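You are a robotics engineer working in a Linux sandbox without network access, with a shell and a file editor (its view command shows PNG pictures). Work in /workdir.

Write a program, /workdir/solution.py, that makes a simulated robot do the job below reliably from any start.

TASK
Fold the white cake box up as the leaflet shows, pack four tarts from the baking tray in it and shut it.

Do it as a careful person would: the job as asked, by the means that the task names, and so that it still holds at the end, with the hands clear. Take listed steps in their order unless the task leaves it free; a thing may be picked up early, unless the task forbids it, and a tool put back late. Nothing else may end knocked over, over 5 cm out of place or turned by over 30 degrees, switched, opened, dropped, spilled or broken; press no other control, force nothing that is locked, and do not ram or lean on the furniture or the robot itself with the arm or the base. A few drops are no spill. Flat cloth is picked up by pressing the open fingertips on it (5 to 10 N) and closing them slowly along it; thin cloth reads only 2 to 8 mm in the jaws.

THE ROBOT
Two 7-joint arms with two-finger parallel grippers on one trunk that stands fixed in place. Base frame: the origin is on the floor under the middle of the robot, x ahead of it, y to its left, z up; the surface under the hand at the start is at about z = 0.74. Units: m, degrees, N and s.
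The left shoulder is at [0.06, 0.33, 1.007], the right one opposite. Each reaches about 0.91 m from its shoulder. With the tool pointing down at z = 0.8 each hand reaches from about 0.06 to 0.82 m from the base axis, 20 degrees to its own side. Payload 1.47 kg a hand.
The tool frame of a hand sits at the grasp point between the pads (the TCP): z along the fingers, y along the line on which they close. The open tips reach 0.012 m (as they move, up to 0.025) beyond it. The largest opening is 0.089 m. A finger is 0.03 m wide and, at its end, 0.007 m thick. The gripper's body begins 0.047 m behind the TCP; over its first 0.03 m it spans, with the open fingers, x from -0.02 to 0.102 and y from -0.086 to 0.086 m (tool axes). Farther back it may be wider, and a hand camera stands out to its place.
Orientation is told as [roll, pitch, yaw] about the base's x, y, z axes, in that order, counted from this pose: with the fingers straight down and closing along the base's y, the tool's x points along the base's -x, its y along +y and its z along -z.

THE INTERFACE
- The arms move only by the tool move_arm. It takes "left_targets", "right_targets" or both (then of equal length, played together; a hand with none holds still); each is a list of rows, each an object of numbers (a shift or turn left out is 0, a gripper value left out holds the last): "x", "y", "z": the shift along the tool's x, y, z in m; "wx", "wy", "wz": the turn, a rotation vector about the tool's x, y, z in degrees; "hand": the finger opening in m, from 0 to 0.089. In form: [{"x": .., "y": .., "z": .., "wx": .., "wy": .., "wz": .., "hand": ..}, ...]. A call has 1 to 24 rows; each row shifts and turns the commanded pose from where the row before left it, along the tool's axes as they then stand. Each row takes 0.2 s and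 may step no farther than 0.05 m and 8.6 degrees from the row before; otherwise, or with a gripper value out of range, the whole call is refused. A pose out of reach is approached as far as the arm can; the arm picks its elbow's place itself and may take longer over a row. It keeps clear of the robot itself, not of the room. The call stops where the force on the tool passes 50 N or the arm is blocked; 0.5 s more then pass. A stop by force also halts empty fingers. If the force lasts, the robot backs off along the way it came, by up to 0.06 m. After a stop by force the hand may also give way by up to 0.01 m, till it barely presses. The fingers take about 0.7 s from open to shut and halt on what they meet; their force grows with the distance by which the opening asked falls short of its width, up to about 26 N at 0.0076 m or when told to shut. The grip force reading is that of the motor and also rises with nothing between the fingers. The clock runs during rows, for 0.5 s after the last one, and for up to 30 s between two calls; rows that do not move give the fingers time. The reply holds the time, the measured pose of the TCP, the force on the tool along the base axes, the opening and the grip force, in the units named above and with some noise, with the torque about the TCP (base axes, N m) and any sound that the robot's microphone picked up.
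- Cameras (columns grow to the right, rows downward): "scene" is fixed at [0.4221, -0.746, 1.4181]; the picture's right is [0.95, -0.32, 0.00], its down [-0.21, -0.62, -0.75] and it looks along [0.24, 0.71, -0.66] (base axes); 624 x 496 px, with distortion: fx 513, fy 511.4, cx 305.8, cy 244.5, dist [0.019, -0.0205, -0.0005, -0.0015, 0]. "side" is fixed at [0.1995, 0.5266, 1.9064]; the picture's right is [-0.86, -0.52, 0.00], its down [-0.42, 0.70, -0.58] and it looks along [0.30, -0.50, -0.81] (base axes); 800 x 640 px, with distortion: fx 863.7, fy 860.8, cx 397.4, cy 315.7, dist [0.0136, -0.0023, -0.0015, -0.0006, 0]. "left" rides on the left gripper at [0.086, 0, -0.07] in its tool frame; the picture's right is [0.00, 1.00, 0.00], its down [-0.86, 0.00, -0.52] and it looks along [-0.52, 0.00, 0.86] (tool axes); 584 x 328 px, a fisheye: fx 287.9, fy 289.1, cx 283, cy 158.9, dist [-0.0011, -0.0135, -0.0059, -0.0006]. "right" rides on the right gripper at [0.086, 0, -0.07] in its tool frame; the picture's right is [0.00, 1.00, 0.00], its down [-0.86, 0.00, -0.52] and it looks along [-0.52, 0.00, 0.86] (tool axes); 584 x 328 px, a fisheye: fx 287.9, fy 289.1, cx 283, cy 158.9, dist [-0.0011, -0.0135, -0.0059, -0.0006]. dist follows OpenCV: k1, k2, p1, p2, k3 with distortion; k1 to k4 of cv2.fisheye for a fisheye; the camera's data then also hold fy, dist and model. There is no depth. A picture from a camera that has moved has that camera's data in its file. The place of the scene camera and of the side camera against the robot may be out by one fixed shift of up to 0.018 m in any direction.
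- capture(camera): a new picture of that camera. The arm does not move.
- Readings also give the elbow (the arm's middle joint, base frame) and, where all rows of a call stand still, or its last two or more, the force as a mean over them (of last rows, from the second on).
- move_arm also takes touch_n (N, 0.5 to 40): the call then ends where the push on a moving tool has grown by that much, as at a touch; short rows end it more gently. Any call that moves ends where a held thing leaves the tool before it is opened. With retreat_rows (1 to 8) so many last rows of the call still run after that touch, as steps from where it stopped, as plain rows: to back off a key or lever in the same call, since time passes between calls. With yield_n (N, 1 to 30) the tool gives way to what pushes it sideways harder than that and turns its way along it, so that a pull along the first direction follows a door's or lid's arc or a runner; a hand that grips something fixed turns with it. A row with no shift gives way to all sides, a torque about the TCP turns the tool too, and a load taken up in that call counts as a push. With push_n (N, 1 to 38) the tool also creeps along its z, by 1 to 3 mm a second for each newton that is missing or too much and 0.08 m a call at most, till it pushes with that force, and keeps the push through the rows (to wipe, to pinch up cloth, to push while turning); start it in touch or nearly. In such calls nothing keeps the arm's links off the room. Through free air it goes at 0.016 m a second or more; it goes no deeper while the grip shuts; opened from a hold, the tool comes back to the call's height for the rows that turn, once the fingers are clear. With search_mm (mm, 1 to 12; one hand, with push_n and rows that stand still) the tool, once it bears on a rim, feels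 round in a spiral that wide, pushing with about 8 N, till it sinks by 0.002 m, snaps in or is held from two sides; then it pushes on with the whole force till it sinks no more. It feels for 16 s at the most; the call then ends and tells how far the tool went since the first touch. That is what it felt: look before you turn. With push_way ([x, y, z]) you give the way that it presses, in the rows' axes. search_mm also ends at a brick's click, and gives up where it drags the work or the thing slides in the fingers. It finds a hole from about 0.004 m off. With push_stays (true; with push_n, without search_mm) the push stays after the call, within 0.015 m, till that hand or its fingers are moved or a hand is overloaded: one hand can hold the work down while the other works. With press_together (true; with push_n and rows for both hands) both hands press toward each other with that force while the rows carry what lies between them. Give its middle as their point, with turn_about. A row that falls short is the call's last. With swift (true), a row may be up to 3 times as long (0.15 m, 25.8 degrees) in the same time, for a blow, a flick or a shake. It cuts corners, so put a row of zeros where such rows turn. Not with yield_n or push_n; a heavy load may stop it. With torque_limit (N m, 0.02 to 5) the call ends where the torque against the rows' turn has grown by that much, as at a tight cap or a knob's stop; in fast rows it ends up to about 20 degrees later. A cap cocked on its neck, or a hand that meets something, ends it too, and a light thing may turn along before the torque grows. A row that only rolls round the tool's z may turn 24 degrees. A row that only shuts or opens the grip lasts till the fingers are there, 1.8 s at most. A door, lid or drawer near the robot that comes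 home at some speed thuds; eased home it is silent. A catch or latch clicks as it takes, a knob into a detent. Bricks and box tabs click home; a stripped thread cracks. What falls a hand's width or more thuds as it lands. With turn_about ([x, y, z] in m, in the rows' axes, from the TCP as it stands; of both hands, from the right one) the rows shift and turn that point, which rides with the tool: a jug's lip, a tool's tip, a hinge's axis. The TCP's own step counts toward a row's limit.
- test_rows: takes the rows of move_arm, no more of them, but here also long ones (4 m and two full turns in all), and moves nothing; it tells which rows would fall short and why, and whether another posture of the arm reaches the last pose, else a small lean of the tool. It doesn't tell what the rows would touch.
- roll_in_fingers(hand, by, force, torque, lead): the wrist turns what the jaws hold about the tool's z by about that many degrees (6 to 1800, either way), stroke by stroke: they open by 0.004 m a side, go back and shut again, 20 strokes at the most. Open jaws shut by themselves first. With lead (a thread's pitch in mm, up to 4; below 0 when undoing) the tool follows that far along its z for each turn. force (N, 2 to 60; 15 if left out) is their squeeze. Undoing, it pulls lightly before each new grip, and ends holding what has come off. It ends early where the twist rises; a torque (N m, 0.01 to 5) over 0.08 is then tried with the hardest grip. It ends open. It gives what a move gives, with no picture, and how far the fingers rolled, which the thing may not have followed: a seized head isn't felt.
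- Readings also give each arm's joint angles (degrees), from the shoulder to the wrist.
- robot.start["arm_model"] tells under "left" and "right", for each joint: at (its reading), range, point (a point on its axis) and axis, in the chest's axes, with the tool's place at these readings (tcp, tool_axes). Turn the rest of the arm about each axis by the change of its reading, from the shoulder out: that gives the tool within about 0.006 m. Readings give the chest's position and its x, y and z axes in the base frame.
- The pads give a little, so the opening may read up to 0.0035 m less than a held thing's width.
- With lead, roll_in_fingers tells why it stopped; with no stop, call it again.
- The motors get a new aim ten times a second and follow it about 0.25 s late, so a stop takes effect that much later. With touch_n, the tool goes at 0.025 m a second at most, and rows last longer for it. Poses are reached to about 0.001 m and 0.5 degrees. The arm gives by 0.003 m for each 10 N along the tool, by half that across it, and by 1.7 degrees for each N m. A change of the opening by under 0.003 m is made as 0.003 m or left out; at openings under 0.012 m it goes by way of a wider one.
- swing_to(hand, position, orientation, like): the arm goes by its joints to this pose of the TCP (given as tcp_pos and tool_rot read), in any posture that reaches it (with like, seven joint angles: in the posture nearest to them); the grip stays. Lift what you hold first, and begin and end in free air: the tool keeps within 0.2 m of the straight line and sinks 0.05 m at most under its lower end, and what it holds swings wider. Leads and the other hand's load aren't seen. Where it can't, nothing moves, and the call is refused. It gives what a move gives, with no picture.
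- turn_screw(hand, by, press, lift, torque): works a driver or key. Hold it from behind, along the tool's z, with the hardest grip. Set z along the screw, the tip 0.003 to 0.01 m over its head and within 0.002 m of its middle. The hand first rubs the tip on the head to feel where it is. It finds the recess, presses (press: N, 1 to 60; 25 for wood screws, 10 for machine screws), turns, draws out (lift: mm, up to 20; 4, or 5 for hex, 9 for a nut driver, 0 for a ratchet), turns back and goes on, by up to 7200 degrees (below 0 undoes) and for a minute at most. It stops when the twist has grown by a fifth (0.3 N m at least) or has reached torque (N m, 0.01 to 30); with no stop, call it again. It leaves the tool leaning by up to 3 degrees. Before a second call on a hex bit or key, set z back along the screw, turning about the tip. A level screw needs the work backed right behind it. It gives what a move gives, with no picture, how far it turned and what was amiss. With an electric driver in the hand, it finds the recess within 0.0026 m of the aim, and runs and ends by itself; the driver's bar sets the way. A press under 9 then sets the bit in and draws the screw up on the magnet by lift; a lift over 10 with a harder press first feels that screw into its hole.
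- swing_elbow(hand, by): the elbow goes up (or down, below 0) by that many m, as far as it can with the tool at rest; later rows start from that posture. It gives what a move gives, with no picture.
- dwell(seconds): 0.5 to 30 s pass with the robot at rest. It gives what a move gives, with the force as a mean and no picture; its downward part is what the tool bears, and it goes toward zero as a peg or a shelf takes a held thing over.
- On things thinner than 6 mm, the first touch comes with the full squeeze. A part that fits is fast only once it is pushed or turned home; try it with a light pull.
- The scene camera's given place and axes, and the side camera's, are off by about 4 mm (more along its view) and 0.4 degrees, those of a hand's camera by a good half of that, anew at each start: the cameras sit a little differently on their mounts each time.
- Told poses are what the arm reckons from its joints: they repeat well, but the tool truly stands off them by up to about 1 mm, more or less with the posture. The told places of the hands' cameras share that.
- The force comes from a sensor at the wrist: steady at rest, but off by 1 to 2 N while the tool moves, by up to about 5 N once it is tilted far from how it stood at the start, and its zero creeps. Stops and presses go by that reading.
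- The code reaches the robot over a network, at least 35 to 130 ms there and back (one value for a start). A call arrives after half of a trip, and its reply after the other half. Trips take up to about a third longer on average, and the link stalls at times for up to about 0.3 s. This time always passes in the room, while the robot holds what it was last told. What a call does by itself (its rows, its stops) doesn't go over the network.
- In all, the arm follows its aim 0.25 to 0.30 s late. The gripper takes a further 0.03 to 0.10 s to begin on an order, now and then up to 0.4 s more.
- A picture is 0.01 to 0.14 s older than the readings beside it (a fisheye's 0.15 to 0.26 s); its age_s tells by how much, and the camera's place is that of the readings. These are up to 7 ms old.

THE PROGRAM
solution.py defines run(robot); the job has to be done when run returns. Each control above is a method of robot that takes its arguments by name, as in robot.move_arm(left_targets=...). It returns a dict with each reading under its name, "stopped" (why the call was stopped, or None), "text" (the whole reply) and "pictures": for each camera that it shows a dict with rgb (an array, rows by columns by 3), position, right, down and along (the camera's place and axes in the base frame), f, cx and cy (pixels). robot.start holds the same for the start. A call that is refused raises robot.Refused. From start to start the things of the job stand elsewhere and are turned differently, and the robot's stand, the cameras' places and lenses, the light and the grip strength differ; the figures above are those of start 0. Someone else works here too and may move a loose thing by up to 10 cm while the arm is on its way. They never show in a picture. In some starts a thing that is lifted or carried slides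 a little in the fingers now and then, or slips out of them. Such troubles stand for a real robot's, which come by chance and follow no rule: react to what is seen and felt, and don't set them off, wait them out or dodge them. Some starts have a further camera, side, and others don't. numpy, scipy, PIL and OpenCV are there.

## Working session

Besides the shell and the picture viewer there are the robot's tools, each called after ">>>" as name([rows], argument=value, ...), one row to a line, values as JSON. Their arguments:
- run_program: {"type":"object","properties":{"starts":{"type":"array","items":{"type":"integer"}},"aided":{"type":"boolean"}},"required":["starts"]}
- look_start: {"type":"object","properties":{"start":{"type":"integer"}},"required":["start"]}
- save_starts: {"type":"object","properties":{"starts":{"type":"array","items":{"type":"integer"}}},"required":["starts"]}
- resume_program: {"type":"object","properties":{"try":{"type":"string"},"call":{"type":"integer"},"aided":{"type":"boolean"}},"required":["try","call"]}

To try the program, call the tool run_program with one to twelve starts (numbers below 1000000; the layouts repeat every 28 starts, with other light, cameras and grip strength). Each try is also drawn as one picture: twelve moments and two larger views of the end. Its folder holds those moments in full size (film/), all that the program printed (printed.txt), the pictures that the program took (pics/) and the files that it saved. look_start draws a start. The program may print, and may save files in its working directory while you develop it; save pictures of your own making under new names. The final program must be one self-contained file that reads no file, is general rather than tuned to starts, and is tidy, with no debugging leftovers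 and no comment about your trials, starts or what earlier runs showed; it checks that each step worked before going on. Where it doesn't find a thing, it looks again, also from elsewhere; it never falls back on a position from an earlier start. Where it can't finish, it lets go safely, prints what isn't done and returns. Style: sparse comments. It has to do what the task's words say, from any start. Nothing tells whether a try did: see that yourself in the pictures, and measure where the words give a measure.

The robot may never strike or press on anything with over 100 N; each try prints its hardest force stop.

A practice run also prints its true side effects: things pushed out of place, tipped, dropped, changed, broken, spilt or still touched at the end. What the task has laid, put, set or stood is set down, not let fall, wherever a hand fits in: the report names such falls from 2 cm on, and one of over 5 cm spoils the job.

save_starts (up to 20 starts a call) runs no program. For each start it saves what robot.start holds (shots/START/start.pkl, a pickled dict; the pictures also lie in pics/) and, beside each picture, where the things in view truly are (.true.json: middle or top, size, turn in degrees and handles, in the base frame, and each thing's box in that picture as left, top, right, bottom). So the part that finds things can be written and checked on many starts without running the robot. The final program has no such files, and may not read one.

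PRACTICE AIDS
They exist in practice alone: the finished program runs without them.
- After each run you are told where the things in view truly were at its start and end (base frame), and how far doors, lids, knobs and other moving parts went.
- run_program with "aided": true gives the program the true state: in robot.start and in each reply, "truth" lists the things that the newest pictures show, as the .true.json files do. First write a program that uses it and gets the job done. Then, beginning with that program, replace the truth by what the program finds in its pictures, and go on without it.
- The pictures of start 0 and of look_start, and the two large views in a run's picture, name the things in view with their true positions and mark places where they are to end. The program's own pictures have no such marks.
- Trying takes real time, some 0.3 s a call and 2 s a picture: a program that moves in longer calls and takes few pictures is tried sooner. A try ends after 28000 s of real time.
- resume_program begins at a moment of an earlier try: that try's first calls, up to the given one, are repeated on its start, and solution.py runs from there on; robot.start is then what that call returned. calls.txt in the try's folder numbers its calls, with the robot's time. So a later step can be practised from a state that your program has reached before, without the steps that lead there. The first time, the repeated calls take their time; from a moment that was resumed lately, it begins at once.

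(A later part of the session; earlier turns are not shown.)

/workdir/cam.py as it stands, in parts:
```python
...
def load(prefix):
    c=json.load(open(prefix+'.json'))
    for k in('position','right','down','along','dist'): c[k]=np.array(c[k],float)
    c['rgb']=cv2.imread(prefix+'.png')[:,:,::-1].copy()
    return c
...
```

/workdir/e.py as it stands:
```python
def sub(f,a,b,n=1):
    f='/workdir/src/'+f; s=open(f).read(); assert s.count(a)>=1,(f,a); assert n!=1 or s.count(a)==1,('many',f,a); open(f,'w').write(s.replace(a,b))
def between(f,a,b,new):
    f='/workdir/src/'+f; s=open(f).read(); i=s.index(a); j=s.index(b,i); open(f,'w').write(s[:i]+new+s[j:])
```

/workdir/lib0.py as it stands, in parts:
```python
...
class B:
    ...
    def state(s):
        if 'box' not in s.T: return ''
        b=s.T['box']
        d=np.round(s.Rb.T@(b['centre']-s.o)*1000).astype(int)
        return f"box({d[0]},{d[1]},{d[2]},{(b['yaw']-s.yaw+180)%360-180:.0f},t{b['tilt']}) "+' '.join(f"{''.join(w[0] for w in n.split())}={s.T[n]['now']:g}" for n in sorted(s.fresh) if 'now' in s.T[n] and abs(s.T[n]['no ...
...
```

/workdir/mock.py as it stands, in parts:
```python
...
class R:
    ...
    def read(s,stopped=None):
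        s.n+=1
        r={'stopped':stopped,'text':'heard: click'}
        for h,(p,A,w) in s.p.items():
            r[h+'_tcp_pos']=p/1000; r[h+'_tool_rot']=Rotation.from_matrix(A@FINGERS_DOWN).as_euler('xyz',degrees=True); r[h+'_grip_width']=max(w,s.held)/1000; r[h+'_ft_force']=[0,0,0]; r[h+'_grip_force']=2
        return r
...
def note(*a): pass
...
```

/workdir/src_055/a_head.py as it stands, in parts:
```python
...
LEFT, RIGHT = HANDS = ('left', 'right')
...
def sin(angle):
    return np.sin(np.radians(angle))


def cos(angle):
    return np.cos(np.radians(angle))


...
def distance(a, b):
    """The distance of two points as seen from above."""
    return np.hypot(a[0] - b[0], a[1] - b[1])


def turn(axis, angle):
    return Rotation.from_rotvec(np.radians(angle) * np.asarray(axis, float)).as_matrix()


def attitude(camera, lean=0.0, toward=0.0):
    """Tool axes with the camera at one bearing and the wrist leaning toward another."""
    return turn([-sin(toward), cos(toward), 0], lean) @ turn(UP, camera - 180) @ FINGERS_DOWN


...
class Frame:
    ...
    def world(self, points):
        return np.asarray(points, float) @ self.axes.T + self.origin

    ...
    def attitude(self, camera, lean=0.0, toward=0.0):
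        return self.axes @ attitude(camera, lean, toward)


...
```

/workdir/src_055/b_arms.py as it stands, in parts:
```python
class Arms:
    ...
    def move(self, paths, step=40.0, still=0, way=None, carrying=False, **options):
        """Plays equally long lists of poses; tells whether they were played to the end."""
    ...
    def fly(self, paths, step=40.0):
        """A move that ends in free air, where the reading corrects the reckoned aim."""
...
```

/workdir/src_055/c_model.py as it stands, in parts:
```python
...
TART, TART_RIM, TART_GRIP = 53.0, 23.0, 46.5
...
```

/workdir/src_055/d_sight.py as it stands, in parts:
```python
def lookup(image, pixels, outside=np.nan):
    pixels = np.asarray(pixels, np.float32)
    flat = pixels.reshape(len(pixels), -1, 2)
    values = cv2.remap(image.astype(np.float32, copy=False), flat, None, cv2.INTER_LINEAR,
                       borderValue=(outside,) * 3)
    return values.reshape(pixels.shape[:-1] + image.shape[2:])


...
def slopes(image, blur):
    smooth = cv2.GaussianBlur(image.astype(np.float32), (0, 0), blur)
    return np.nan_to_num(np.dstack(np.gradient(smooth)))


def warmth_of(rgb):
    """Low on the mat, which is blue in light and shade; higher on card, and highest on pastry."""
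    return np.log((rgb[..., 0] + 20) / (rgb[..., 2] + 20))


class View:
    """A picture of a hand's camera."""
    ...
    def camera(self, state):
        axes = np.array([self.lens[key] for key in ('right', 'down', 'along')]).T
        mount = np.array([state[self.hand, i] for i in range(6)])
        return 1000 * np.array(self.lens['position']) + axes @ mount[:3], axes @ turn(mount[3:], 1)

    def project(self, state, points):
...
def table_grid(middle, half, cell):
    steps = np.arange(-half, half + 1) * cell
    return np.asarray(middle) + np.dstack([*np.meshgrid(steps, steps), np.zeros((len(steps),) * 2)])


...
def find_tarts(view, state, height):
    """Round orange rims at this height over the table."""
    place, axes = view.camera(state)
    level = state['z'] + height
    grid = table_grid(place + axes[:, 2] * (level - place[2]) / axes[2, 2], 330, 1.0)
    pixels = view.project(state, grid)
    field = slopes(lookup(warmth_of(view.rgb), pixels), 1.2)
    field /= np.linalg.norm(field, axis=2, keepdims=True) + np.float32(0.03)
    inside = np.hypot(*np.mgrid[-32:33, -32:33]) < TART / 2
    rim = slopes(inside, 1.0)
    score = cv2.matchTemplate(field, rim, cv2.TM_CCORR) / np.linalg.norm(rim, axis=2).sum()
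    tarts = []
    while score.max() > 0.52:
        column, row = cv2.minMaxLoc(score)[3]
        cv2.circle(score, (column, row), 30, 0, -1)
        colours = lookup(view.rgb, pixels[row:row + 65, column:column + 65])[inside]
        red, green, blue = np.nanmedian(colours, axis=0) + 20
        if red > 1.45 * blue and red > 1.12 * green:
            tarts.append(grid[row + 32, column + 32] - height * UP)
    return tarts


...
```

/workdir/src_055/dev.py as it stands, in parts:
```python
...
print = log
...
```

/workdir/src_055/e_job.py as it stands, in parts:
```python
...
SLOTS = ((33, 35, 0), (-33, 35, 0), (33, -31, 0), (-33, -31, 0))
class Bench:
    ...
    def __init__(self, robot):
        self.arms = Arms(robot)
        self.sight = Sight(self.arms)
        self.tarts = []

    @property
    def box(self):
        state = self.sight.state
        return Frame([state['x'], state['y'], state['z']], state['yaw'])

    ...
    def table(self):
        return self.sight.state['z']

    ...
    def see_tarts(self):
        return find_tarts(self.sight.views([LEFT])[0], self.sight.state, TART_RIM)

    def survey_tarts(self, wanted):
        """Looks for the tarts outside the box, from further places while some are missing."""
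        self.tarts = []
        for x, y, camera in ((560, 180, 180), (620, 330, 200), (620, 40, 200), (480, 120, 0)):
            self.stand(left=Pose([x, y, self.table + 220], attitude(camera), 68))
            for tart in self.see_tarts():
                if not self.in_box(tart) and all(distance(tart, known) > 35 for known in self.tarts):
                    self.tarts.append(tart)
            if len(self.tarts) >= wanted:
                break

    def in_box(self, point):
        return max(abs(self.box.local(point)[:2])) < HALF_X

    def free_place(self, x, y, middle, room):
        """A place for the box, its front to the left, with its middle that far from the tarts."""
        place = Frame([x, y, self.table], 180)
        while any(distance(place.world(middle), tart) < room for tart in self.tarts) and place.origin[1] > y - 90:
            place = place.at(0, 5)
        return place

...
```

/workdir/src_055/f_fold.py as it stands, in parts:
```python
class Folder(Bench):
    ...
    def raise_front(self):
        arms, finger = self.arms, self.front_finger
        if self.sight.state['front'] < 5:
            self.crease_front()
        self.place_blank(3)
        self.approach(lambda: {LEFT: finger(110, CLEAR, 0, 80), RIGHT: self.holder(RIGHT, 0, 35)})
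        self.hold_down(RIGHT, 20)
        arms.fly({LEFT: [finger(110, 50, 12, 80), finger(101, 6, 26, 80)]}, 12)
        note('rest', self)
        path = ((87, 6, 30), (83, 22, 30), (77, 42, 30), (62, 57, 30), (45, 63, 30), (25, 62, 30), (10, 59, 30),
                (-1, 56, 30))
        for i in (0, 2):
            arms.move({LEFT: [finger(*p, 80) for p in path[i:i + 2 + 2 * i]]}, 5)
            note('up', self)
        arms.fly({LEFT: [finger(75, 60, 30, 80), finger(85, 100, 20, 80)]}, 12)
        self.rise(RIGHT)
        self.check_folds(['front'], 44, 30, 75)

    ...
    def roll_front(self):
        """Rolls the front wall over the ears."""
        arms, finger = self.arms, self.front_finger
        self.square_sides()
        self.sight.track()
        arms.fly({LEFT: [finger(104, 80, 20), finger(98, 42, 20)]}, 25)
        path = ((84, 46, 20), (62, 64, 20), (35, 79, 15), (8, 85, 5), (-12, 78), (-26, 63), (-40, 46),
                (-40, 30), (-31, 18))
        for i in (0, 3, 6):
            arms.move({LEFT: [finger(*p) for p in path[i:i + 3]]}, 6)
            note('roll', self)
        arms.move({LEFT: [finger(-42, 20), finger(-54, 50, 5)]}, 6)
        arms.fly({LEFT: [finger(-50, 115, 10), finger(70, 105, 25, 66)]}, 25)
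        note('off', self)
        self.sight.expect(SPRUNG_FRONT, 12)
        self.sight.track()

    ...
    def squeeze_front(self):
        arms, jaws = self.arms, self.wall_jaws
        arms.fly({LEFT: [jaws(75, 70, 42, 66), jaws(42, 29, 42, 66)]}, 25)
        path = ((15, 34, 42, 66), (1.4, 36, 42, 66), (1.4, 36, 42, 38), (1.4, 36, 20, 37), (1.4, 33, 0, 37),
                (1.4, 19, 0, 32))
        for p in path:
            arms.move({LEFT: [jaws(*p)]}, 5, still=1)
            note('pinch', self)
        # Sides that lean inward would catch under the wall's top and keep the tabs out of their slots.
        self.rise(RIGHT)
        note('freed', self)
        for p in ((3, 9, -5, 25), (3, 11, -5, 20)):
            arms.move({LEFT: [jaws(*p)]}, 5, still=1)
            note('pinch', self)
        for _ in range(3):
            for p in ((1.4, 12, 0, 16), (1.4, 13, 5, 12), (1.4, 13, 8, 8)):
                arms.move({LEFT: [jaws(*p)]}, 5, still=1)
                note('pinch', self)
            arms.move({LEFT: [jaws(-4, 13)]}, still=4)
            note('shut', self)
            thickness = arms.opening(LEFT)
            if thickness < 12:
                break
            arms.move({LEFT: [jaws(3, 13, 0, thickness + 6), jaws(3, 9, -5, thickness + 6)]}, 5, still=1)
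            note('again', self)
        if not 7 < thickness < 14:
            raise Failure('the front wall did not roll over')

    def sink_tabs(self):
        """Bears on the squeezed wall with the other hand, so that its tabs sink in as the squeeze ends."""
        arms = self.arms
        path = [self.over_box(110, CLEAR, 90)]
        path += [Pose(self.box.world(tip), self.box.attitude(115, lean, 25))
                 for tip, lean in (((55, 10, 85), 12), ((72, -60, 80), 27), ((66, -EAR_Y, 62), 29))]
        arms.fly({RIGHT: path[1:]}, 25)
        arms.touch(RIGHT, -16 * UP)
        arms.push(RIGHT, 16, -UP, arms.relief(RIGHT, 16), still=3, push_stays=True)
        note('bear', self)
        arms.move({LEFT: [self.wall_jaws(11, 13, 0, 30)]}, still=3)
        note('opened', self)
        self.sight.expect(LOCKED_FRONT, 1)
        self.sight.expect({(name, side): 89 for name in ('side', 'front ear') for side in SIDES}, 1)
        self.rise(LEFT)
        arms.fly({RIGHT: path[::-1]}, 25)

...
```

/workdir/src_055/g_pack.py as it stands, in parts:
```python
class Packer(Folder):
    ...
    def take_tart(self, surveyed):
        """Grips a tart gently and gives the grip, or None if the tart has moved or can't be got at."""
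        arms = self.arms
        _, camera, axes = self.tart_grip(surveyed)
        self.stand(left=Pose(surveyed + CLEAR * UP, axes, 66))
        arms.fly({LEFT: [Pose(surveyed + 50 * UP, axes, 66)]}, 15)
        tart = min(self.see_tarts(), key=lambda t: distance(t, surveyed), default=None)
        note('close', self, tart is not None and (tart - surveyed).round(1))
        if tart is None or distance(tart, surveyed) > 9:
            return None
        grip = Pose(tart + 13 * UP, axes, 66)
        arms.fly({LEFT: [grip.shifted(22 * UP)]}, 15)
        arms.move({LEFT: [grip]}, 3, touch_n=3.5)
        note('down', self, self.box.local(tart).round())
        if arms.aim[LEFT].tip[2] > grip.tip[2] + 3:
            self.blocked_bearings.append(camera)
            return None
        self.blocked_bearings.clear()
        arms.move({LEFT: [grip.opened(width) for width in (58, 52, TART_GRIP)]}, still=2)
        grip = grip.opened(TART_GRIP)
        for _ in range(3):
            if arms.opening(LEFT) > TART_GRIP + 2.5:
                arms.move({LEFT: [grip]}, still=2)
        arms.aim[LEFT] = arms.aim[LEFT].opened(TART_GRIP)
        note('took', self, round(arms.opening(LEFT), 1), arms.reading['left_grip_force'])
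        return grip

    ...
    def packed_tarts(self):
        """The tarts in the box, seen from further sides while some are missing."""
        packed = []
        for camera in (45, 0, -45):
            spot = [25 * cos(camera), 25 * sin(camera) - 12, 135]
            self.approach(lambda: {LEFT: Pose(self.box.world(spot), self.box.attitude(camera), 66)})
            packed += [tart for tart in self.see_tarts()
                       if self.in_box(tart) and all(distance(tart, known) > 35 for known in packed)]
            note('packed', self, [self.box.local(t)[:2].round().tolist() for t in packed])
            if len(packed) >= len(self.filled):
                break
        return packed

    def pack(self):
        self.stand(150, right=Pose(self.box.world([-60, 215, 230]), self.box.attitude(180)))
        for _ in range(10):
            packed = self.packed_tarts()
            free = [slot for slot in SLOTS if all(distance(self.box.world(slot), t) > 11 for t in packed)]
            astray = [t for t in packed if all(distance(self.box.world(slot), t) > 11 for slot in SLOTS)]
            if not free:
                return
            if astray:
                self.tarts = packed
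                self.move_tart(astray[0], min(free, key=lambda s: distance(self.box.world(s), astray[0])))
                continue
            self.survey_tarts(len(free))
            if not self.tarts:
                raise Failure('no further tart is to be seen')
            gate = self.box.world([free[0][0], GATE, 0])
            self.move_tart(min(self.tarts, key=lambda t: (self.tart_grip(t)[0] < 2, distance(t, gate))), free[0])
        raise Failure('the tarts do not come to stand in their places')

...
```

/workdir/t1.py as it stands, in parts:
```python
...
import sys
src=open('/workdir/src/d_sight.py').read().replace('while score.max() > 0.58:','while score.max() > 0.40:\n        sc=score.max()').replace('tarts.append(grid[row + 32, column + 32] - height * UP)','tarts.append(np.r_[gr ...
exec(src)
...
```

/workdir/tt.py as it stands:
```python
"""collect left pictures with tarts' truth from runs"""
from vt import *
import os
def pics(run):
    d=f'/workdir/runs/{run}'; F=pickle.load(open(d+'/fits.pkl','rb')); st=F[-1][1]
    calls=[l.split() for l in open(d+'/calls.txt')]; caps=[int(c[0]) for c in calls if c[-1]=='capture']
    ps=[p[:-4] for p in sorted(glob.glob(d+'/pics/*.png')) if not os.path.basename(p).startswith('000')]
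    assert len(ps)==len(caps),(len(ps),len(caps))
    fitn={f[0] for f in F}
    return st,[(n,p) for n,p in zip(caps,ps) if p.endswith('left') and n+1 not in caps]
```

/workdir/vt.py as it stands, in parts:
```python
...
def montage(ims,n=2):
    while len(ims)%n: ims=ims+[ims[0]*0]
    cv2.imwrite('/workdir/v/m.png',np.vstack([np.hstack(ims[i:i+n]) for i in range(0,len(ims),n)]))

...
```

```bash
cd /workdir && cat > t3.py <<'E'
from tt import *
st,P=pics(sys.argv[1]); ims=[]
for n,p in P:
    if str(n) in sys.argv[2:]:
        v=View('left',load(p)); im=np.ascontiguousarray(v.lens['rgb'][:,:,::-1])
        for t in find_tarts(v,st,TART_RIM):
            a=np.radians(np.arange(0,360,15)); ring=t+np.c_[26.5*np.cos(a),26.5*np.sin(a),23+0*a]
            cv2.polylines(im,[v.project(st,ring).round().astype(np.int32)],True,(255,0,255)); print(n,t.round())
        ims.append(cv2.resize(im,None,fx=1.3,fy=1.3))
montage(ims)
E
python3 t3.py 055_start33 298 301 370 373
```

```text
298 [635.  95. 738.]
298 [711. 144. 738.]
298 [684.  20. 738.]
298 [750. 392. 738.]
301 [685.  19. 738.]
301 [666. 101. 738.]
301 [712. 144. 738.]
370 [750. 391. 738.]
```

View /workdir/v/m.png

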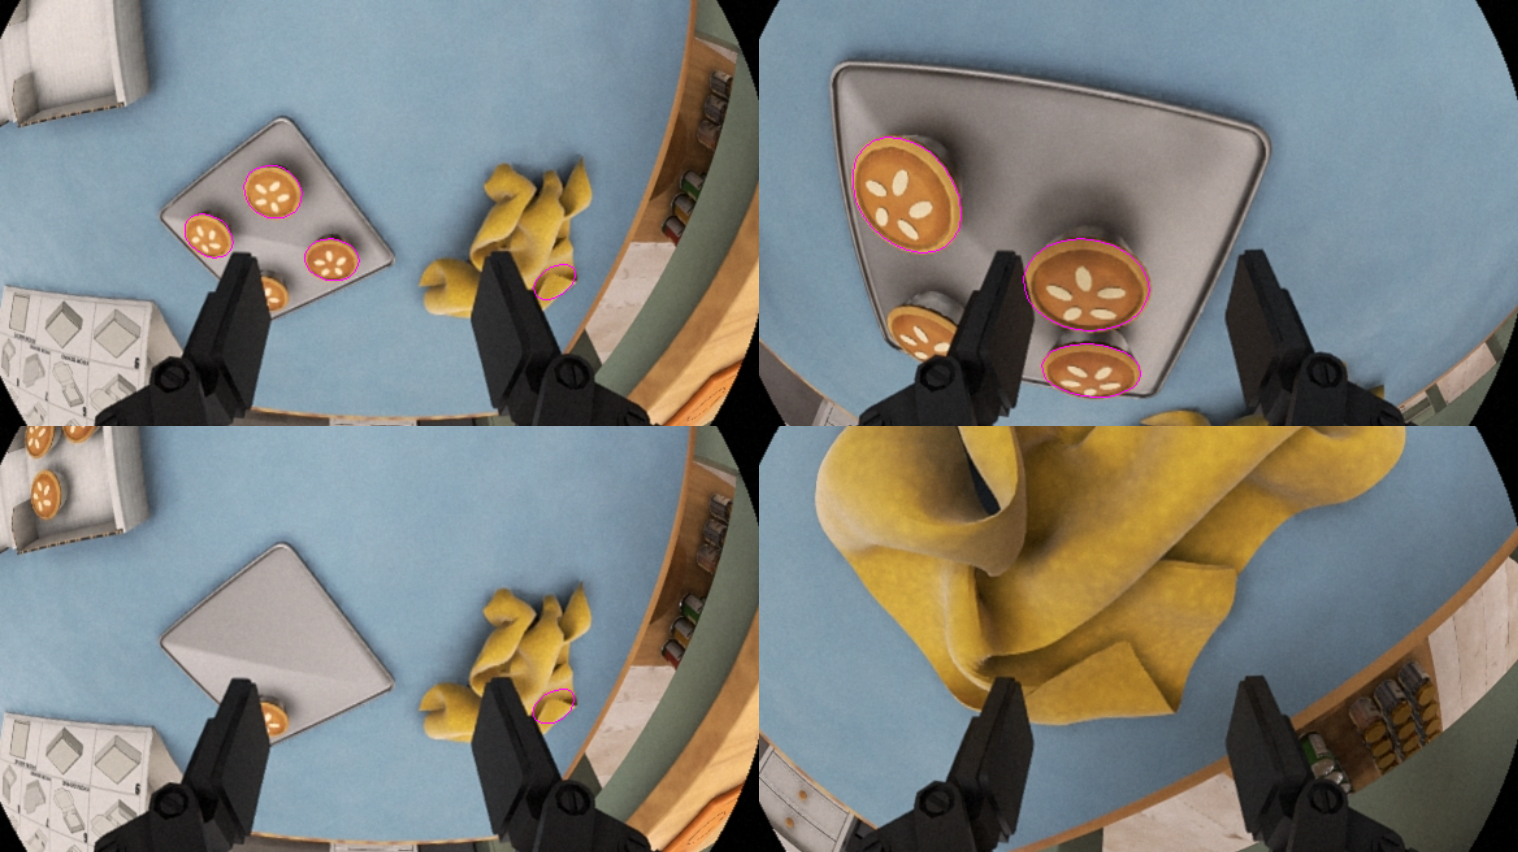

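```bash
cd /workdir && ls runs/055_start33/pics | sed -n '20,24p'; cat truth.py; nproc; cat > t4.py <<'E'
from tt import *
from multiprocessing import Pool
cv2.setNumThreads(1)
def cands(view,state,height=23.):
    place, axes = view.camera(state); level = state['z'] + height
    grid = table_grid(place + axes[:, 2] * (level - place[2]) / axes[2, 2], 330, 1.0)
    pixels = view.project(state, grid)
    field = slopes(lookup(warmth_of(view.rgb), pixels), 1.2)
    field /= np.linalg.norm(field, axis=2, keepdims=True) + np.float32(0.03)
    inside = np.hypot(*np.mgrid[-32:33, -32:33]) < TART / 2
    rim = slopes(inside, 1.0)
    score = cv2.matchTemplate(field, rim, cv2.TM_CCORR) / np.linalg.norm(rim, axis=2).sum()
    while score.max() > 0.36:
        s=score.max(); column, row = cv2.minMaxLoc(score)[3]
        cv2.circle(score, (column, row), 30, 0, -1)
        c = np.nanmedian(lookup(view.rgb, pixels[row:row + 65, column:column + 65])[inside],axis=0)+20
        if c[0]>1.45*c[2] and c[0]>1.12*c[1]: yield s,c,grid[row+32,column+32]
def one(run):
    try: st,P=pics(run)
    except Exception as e: return []
    out=[]
    for n,p in P:
        for s,c,x in cands(View('left',load(p)),st): out.append((run,n,s,*c,*x[:2]))
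    return out
runs=[d.split('/')[-1] for d in sorted(glob.glob('runs/04[01]*')+glob.glob('runs/05[235]*'))]
R=sum(Pool(4).map(one,runs),[]); pickle.dump(R,open('v/cands.pkl','wb'))
A=np.array([r[2:] for r in R]); hue=(A[:,1]-A[:,2])/(A[:,1]-A[:,3])
print(np.histogram2d(A[:,0],hue,[np.arange(.36,1.01,.04),np.arange(.1,.75,.04)])[0].astype(int)); print(np.arange(.1,.75,.04))
E
time python3 t4.py 2>&1 | tail -22
```

```text
030_left.png
031_right.json
031_right.png
034_left.json
034_left.png
import json,glob
def things(s):
    out=[]
    for c in ['scene','side','left','right']:
        try: d=json.load(open(f'shots/{s}/pics/000_{c}.true.json'))
        except Exception: continue
        for t in d['things']:
            t={k:v for k,v in t.items() if k!='box'}
            if t not in out: out.append(t)
    return out
2
[[  0   0   9  40  82 134  11   1  31   9  16   0   0   0   0   0]
 [  0   0   5  21 134  99  51   3  27   8   6   8   0   0   0   0]
 [  0   0   6  44 163 146  77   5  12  16   3   0   1   0   0   0]
 [  0   0   7  24  33  31  18   1   9  10  10   0   0   0   0   0]
 [  0   0   0   0  13  10   0   0   6   3  15   2   0   0   0   0]
 [  0   0   0   0  15   7   0   0   5   8   8   0   0   0   0   0]
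 [  0   0   0   0   5   4   1   3   9  23  16   3   0   0   0   0]
 [  0   0   0   0   0   0   0   5  16  19  10   1   0   0   0   0]
 [  0   0   0   0   0   0   0   6  12   9  20   5   0   0   0   0]
 [  0   0   0   0   0   0   7  11  42  70  21   0   0   0   0   0]
 [  0   0   0   0   0   0   2  53 143 164 126   9   0   0   0   0]
 [  0   0   0   0   0   0   1  22  64 205 335 123   3   0   0   0]
 [  0   0   0   0   0   0   0   0   0   0   0   0   0   0   0   0]
 [  0   0   0   0   0   0   0   0   0   0   0   0   0   0   0   0]
 [  0   0   0   0   0   0   0   0   0   0   0   0   0   0   0   0]
 [  0   0   0   0   0   0   0   0   0   0   0   0   0   0   0   0]]
[0.1  0.14 0.18 0.22 0.26 0.3  0.34 0.38 0.42 0.46 0.5  0.54 0.58 0.62
 0.66 0.7  0.74]
real	0m39.174s
user	1m5.585s
sys	0m3.259s
```

```bash
cd /workdir && python3 - <<'E'
s=open('t4.py').read()
s=s.replace("yield s,c,grid[row+32,column+32]","""
            C=lookup(view.rgb, pixels[row:row + 65, column:column + 65])[np.hypot(*np.mgrid[-32:33, -32:33])<19]+20
            pale=np.mean((C[:,2]>1.4*c[2])&(C[:,0]>0.95*c[0]))
            yield s,c,[pale,0]""")
s=s[:s.index('print(np.hist')]+"""
print(np.histogram2d(A[:,0],A[:,4],[np.arange(.36,.85,.04),np.arange(0,.5,.03)])[0].astype(int))
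m=A[:,0]>0.48
print(np.histogram2d(hue[m],A[m,4],[np.arange(.18,.6,.04),np.arange(0,.5,.03)])[0].astype(int))
for r,h in zip(R,hue):
    if r[2]>0.52 and r[6]<0.08 and h>0.38: print(r[:2],np.round(r[2:7],2),round(h,2))
"""
open('t4.py','w').write(s)
E
python3 t4.py 2>&1 | tail -50
```

```text
[[145  28  34  14  23  46  22   8   4   5   0   4   0   0   0   0]
 [227  43  18   3   5   7  26  25   4   1   2   0   1   0   0   0]
 [390  26   0   1   2   5  14  27   2   2   2   1   1   0   0   0]
 [102  11   2   0   2   7   8   5   1   0   3   2   0   0   0   0]
 [ 22   0   1   0   3   4   0   5   1   5   6   0   1   1   0   0]
 [ 22   0   0   0   1   2   4   3   5   3   3   0   0   0   0   0]
 [  9   0   0   1   5   5   4   8  13  13   4   2   0   0   0   0]
 [  0   0   0   1   1   7   5   9  13  11   2   0   1   1   0   0]
 [  0   0   0   0   0   0   1  11   8  18  12   1   0   1   0   0]
 [  0   0   0   0   0   0   1   5  62  60  13   7   3   0   0   0]
 [  0   0   0   0   0   0   0   5  58 311 119   3   1   0   0   0]
 [  0   0   0   0   0   0   0   0  43 556 154   0   0   0   0   0]]
[[  7   0   0   0   0   0   0   0   0   0   0   0   0   0   0   0]
 [ 24   0   0   0   0   0   0   0   0   0   0   0   0   0   0   0]
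 [ 63   2   1   0   0   0   0   0   0   0   0   0   0   0   0   0]
 [ 51   0   1   0   0   0   0   0   0   0   0   0   0   0   0   0]
 [ 10   7   0   0   0   1   0   1   4   5   0   1   0   0   0   0]
 [  0   0   0   0   1   1   2   3  15  68   8   3   0   0   0   0]
 [  0   0   0   0   8   8   8   9  58 158  43   8   3   3   0   0]
 [  0   0   0   2   2  11   7  22  74 302  86   2   3   0   0   0]
 [  0   2   1   0   0   4   6  14  39 345 149   1   0   0   0   0]
 [  0   0   0   0   1   0   0   2  14  96  30   0   0   0   0   0]]
```

```bash
cd /workdir && python3 - <<'E'
from e import *
sub('d_sight.py','"""Round orange rims at this height over the table."""','"""Round orange rims at this height over the table, with a pale topping inside."""')
sub('d_sight.py',"""    inside = np.hypot(*np.mgrid[-32:33, -32:33]) < TART / 2
    rim = slopes(inside, 1.0)
""","""    radius = np.hypot(*np.mgrid[-32:33, -32:33])
    rim = slopes(radius < TART / 2, 1.0)
""")
sub('d_sight.py',"""        colours = lookup(view.rgb, pixels[row:row + 65, column:column + 65])[inside]
        red, green, blue = np.nanmedian(colours, axis=0) + 20
        if red > 1.45 * blue and red > 1.12 * green:
""","""        colours = lookup(view.rgb, pixels[row:row + 65, column:column + 65]) + 20
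        red, green, blue = np.nanmedian(colours[radius < TART / 2], axis=0)
        pale = (colours[radius < 19] > [0.95 * red, 0, 1.4 * blue]).all(axis=1).mean()
        if red > 1.45 * blue and red > 1.12 * green and pale > 0.09:
""")
sub('e_job.py',"        self.tarts = []\n\n    @property","        self.tarts = []\n        self.empty_places = []\n\n    @property")
sub('e_job.py',"""                if not self.in_box(tart) and all(distance(tart, known) > 35 for known in self.tarts):
                    self.tarts.append(tart)
""","""                if not (self.in_box(tart) or near(tart, self.tarts, 35) or near(tart, self.empty_places, 15)):
                    self.tarts.append(tart)
""")
sub('a_head.py',"def turn(axis, angle):",'''def near(point, others, reach):
    return any(distance(point, other) < reach for other in others)


def turn(axis, angle):''')
sub('e_job.py',"while any(distance(place.world(middle), tart) < room for tart in self.tarts) and","while near(place.world(middle), self.tarts, room) and")
sub('g_pack.py',"""        tart = min(self.see_tarts(), key=lambda t: distance(t, surveyed), default=None)
        note('close', self, tart is not None and (tart - surveyed).round(1))
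        if tart is None or distance(tart, surveyed) > 9:
            return None
""","""        seen = self.see_tarts()
        note('close', self, [(t - surveyed).round(1) for t in seen if distance(t, surveyed) < 60])
        if not near(surveyed, seen, 40):
            self.empty_places.append(surveyed)
        if not near(surveyed, seen, 9):
            return None
        tart = min(seen, key=lambda t: distance(t, surveyed))
""")
sub('g_pack.py',"""            packed += [tart for tart in self.see_tarts()
                       if self.in_box(tart) and all(distance(tart, known) > 35 for known in packed)]
""","""            packed += [tart for tart in self.see_tarts() if self.in_box(tart) and not near(tart, packed, 35)]
""")
sub('g_pack.py',"""            free = [slot for slot in SLOTS if all(distance(self.box.world(slot), t) > 11 for t in packed)]
            astray = [t for t in packed if all(distance(self.box.world(slot), t) > 11 for slot in SLOTS)]
""","""            free = [slot for slot in SLOTS if not near(self.box.world(slot), packed, 11)]
            astray = [tart for tart in packed if not near(tart, self.box.world(SLOTS), 11)]
""")
sub('g_pack.py',"    def pack(self):\n","    def pack(self):\n        self.empty_places.clear()\n")
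sub('f_fold.py',"self.box.attitude(115, lean, 25)","self.box.attitude(90, lean, 20)")
E
./L 055_start33 | sed -n '/roll the front/,/fold up the back/p' | tail -24; python3 mock.py | tail -7; ./mk from=055_start40:roll "until=fold up the back" trouble=1
```

```text
181 pinch L(-35,-71,43)F(1,-0,1)w36.9 box(-1,3,-0) iw=16 wt=72 
182 pinch L(-36,-69,35)F(0,-0,2)w36.9 box(-1,3,-0) fw=89 iw=24 wt=88 
183 pinch L(-36,-70,23)F(-0,1,5)w32.0 box(-1,3,-0) iw=34 wt=98 
185 freed R(-2,86,78)F(0,0,0)w88.8 box(-1,3,-0) lbe=88 rbe=89 
   ! 186 stopped in row 4 (left hand): the held thing left the tool
187 pinch L(-37,-76,14)F(0,-1,8)w24.8 box(-1,3,-0) iw=59 
188 pinch L(-36,-76,14)F(-0,2,4)w23.6 box(-1,1,-0) fw=90 iw=65 ls=89 rs=89 wt=92 
189 pinch L(-36,-79,14)F(0,1,3)w18.4 box(-1,1,-0) fw=88 iw=80 wt=84 
190 pinch L(-36,-82,15)F(1,-1,3)w14.4 box(-1,-1,1) iw=96 wt=74 
191 pinch box(-0,-2,-0) iw=104 wt=70 
192 shut box(-0,0,-0) 
193 again L(-35,-79,10)F(1,-0,3)w19.6 box(-0,2,-0) iw=92 wt=76 
194 pinch box(-0,1,-0) iw=99 wt=73 
195 pinch L(-36,-83,14)F(0,-0,-1)w14.4 box(-1,-2,-0) 
196 pinch box(-0,-2,-0,2) iw=105 wt=70 
197 shut box(-1,1,-0) iw=109 
200 bear L(-35,-83,12)F(1,1,-2)w9.2 R(65,-84,48)F(-2,0,16) box(-0,1,-0) wt=72 
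   ! 201 heard: click, click
201 opened box(-0,1,-0) iw=94 wt=85 
207   fit q0.98 (485,-205,181) err(0.5,0.4,0.2,-0.2) fw~89/89 wt~86/85 iw~93/94 rs~89/89 rfe~89/90 lfe~89/90
210 press L(-0,-82,45)F(4,-1,29) R(1,109,79)F(-0,0,0) box(1,0,-0) fw=91 iw=90 wt=89 
215   fit q0.97 (479,-200,182) err(-0.6,0.4,0.2,0.4)
215 locked L(-6,-76,110)F(-0,1,0) R(-3,114,111)F(-0,0,0) box(-1,0,0)  2
== 215 334s fold up the back wall
fold up the back wall  gap (113, 'fold_back') wrist [614, 522] near [442, 399] low 14 t 347 167
fold the wings and the flap  gap (75, 'bend') wrist [511, 605] near [442, 394] low 2 t 404 193
crease the wings  gap (26, 'crease_wings') wrist [670, 618] near [506, 251] low 3 t 448 212
pack four tarts  gap (66, 'lower_tart') wrist [692, 618] near [455, 514] low 9 t 561 264
shut the lidThe box is folded, holds four tarts and is shut.
  gap (17, 'tuck_flap') wrist [629, 539] near [430, 402] low 28 t 625 295

055_start40 161
```

```bash
cd /workdir && python3 - <<'E'
from e import *
sub('f_fold.py',"note('bear', self)","note('bear', self, arms.reading['right_joint angles'], arms.reading['right_elbow'])")
sub('f_fold.py',"note('freed', self)","note('freed', self, arms.reading['right_joint angles'], arms.reading['right_elbow'])")
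E
./mk from=055_start40:roll "until=fold up the back" trouble=1
```

```text
055_start40 161
```

>>> resume_program(try="055_start40", call=161, aided=true)

```text
start 40: the program ran to its end; ended at 348 s after 52 calls; force stops 0; side effects: none; picture: runs/056_start40/film.png
truly, at the start (base frame, m): white cake box middle [0.661, -0.148, 0.736], turned 175.0 degrees; tart middle [0.721, 0.157, 0.752], turned 75.0 degrees; white cake box inside top [0.661, -0.15, 0.738], turned 175.0 degrees; tart middle [0.639, 0.254, 0.752], turned 35.0 degrees; tart middle [0.728, 0.247, 0.752], turned 115.0 degrees; tart middle [0.632, 0.164, 0.752], turned -5.0 degrees; white cake box right side middle [0.558, -0.139, 0.736], turned to 0.0 degrees (shut 90.0, open 0.0); white cake box right front ear middle [0.568, -0.029, 0.736], turned to -0.0 degrees (shut 90.0, open 0.0); white cake box right back ear middle [0.549, -0.246, 0.736], turned to 0.0 degrees (shut 90.0, open 0.0); white cake box front wall middle [0.67, -0.04, 0.736], turned to -0.0 degrees (shut 90.0, open 0.0); white cake box back wall middle [0.652, -0.256, 0.736], turned to -0.0 degrees (shut 90.0, open 0.0); white cake box wall top middle [0.672, -0.015, 0.736], turned to -0.0 degrees (shut 90.0, open 0.0); white cake box right lid wing middle [0.549, -0.353, 0.736], turned to 0.0 degrees (shut 90.0, open 0.0); white cake box inner wall middle [0.674, 0.009, 0.736], turned to 0.0 degrees (shut 90.0, open 0.0); white cake box lid middle [0.643, -0.358, 0.736], turned to 0.0 degrees (shut 90.0, open 0.0); white cake box left side middle [0.764, -0.157, 0.736], turned to 0.0 degrees (shut 90.0, open 0.0)
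truly, at the end (base frame, m): white cake box middle [0.486, -0.166, 0.736], turned -179.0 degrees; tart middle [0.721, 0.157, 0.752], turned 75.0 degrees; white cake box inside top [0.486, -0.168, 0.738], turned -179.0 degrees; tart middle [0.639, 0.254, 0.752], turned 35.0 degrees; tart middle [0.728, 0.247, 0.752], turned 115.0 degrees; tart middle [0.632, 0.164, 0.752], turned -5.0 degrees; white cake box wall top middle [0.485, -0.082, 0.779], turned to 89.0 degrees (shut 90.0, open 0.0); white cake box inner wall middle [0.485, -0.086, 0.758], turned to 90.1 degrees (shut 90.0, open 0.0); white cake box front wall middle [0.484, -0.079, 0.758], turned to 89.3 degrees (shut 90.0, open 0.0); white cake box left front ear middle [0.539, -0.081, 0.758], turned to 89.5 degrees (shut 90.0, open 0.0); white cake box right front ear middle [0.43, -0.083, 0.758], turned to 89.5 degrees (shut 90.0, open 0.0); white cake box left back ear middle [0.545, -0.249, 0.758], turned to 87.4 degrees (shut 90.0, open 0.0); white cake box right back ear middle [0.43, -0.251, 0.758], turned to 88.8 degrees (shut 90.0, open 0.0); white cake box back wall middle [0.488, -0.274, 0.736], turned to -0.1 degrees (shut 90.0, open 0.0); white cake box left side middle [0.568, -0.164, 0.758], turned to 89.1 degrees (shut 90.0, open 0.0); white cake box right side middle [0.404, -0.167, 0.758], turned to 89.1 degrees (shut 90.0, open 0.0)
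truly, parts that move: white cake box right side turns from 90 (shut) to 0 (open) degrees: 0 at the start, 0 to 137.3 on the way, 89.1 at the end; white cake box right front ear turns from 90 (shut) to 0 (open) degrees: -0 at the start, -5.7 to 147.1 on the way, 89.5 at the end; white cake box right back ear turns from 90 (shut) to 0 (open) degrees: 0 at the start, -5.6 to 171 on the way, 88.8 at the end; white cake box front wall turns from 90 (shut) to 0 (open) degrees: -0 at the start, -0 to 90.6 on the way, 89.3 at the end; white cake box back wall turns from 90 (shut) to 0 (open) degrees: -0 at the start, -2 to 0.3 on the way, -0.1 at the end; white cake box wall top turns from 90 (shut) to 0 (open) degrees: -0 at the start, -0 to 89 on the way, 89 at the end; white cake box right lid wing turns from 90 (shut) to 0 (open) degrees: 0 at the start, 0 to 0 on the way, 0 at the end; white cake box inner wall turns from 90 (shut) to 0 (open) degrees: 0 at the start, 0 to 109.2 on the way, 90.1 at the end
```

```bash
cd /workdir && ./L 056 | tail -22
```

```text
181 pinch L(-35,-65,58)F(-1,-2,-0)w66.3 box(-2,-2,-1) fw=87 
182 pinch L(-35,-75,50)F(-2,-1,1)w38.1 box(-2,0,-1) lbe=92 rbe=93 
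183 pinch L(-35,-71,42)F(0,0,1)w38.1 box(-2,0,-1) iw=41 wt=54 
184 pinch L(-35,-70,34)F(1,1,2)w38.1 box(-2,0,-1) fw=89 iw=50 wt=66 
   ! 185 stopped in row 4 (left hand): the held thing left the tool
186 pinch L(-36,-71,22)F(-1,-0,5)w32.5 box(-2,0,-1) iw=66 wt=70 
188 freed R(-2,88,78)F(0,0,-0)w88.7 box(-2,0,-1) lbe=88 ls=88 rbe=89 rs=88  [41.7, 8.0, -32.2, 134.7, 7.0, 38.6, 94.0] [0.142, -0.294, 1.291]
   ! 189 stopped in row 4 (left hand): the held thing left the tool
190 pinch L(-36,-77,10)F(-0,-0,3)w25.7 box(-3,0,-1) fw=91 iw=72 wt=85 
191 pinch box(-2,-1,0) iw=80 wt=82 
192 pinch L(-35,-80,12)F(-0,1,0)w16.4 box(-1,0,-1) fw=89 iw=93 wt=76 
193 pinch L(-35,-82,14)F(-0,1,-1)w14.3 box(-2,-1,0) iw=99 wt=73 
194 pinch box(-2,-2,0) iw=104 wt=70 
195 shut box(-2,0,-1) iw=109 
198 bear R(66,-83,49)F(2,-1,15) box(-2,0,0)  [-74.5, -12.0, 109.9, 160.3, -12.1, -13.3, 140.4] [0.087, -0.241, 1.29]
   ! 199 heard: click, click
199 opened box(-2,0,0) iw=98 wt=80 
205   fit q0.98 (490,-173,181) err(-0.1,-1.7,-0.3,0.3) fw~89/89 wt~86/80 iw~93/98 rs~90/89 rfe~89/90 lfe~89/90
208 press L(-0,-81,45)F(2,-0,30) R(2,107,78)F(0,0,-0) box(-1,-2,0) fw=91 iw=90 wt=89 
213   fit q0.96 (484,-168,181) err(-1.6,-1.7,-0.3,-0.4)
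213 locked L(-6,-76,110)F(-0,1,-0) R(-2,112,110)F(0,0,-0) box(-2,-2,-0)  2
== 213 347s fold up the back wall
```

```bash
cd /workdir && python3 - <<'E'
from e import *
sub('f_fold.py',"note('bear', self, arms.reading['right_joint angles'], arms.reading['right_elbow'])","note('bear', self, arms.reading['right_joint angles'])")
sub('f_fold.py',"note('freed', self, arms.reading['right_joint angles'], arms.reading['right_elbow'])","note('freed', self)")
between('f_fold.py',"        path = ((87, 6, 30), (83, 22, 30)","        arms.fly({LEFT: [finger(75, 60, 30, 80)","""        path = ((87, 6), (83, 22), (77, 42), (62, 57), (45, 63), (25, 62), (10, 59), (-1, 56))
        arms.move({LEFT: [finger(out, z, 30, 80) for out, z in path]}, 5)
        note('up', self)
""")
between('f_fold.py',"        for i in (0, 3, 6):","        arms.move({LEFT: [finger(-42, 20)","""        arms.move({LEFT: [finger(*p) for p in path]}, 6)
        note('roll', self)
""")
E
grep -h ' holds ' runs/0[345]*/log.txt | awk '{print int($(NF-1)*5)/5}' | sort -n | uniq -c; grep -h ' close ' runs/0[45]*/log.txt | grep -vE '\[ *-?[0-3]\.[0-9]* +-?[0-3]\.' | grep -v False | cut -c1-150; grep -l 'has moved' runs/0[345]*/log.txt; grep -h 'heard' runs/0[45]*/log.txt | sed 's/.*heard/heard/' | sort | uniq -c; ./mk trouble=4
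```

```text
      3 0.6
      2 0.8
      4 1.6
     29 1.8
     69 2
     45 2.2
     12 2.4
      2 2.8
      2 3
303 close L(-118,-201,50)F(-0,0,1)w66.3 box(-1,1,0) l=-1  [ 1.5 -4.6  0. ]
338 close L(-268,-182,51)F(0,0,1)w66.8 box(0,-1,0)  [-54.9  52.    0. ]
351 close L(-233,-220,50)F(0,-1,-0)w66.3 box(-0,-0,0)  [-48.6  28.9   0. ]
301 close L(-178,-203,49)F(-0,0,-0)w65.6 box(-0,0,0)  [31.5  6.1  0. ]
327 close L(-194,-354,50)F(-0,0,0)w65.7 box(-0,-1,-0)  [ 24.4 -59.6   0. ]
380 close L(-278,-380,50)F(-0,0,0)w67.2 box(-0,-1,-0)  [1.2 4.4 0. ]
295 close L(-105,-278,50)F(-0,-0,-0)w66.0 box(-1,-1,-0)  [23.7 22.6  0. ]
runs/041_start40/log.txt
     50 heard: click, click
      1 heard: thud
```

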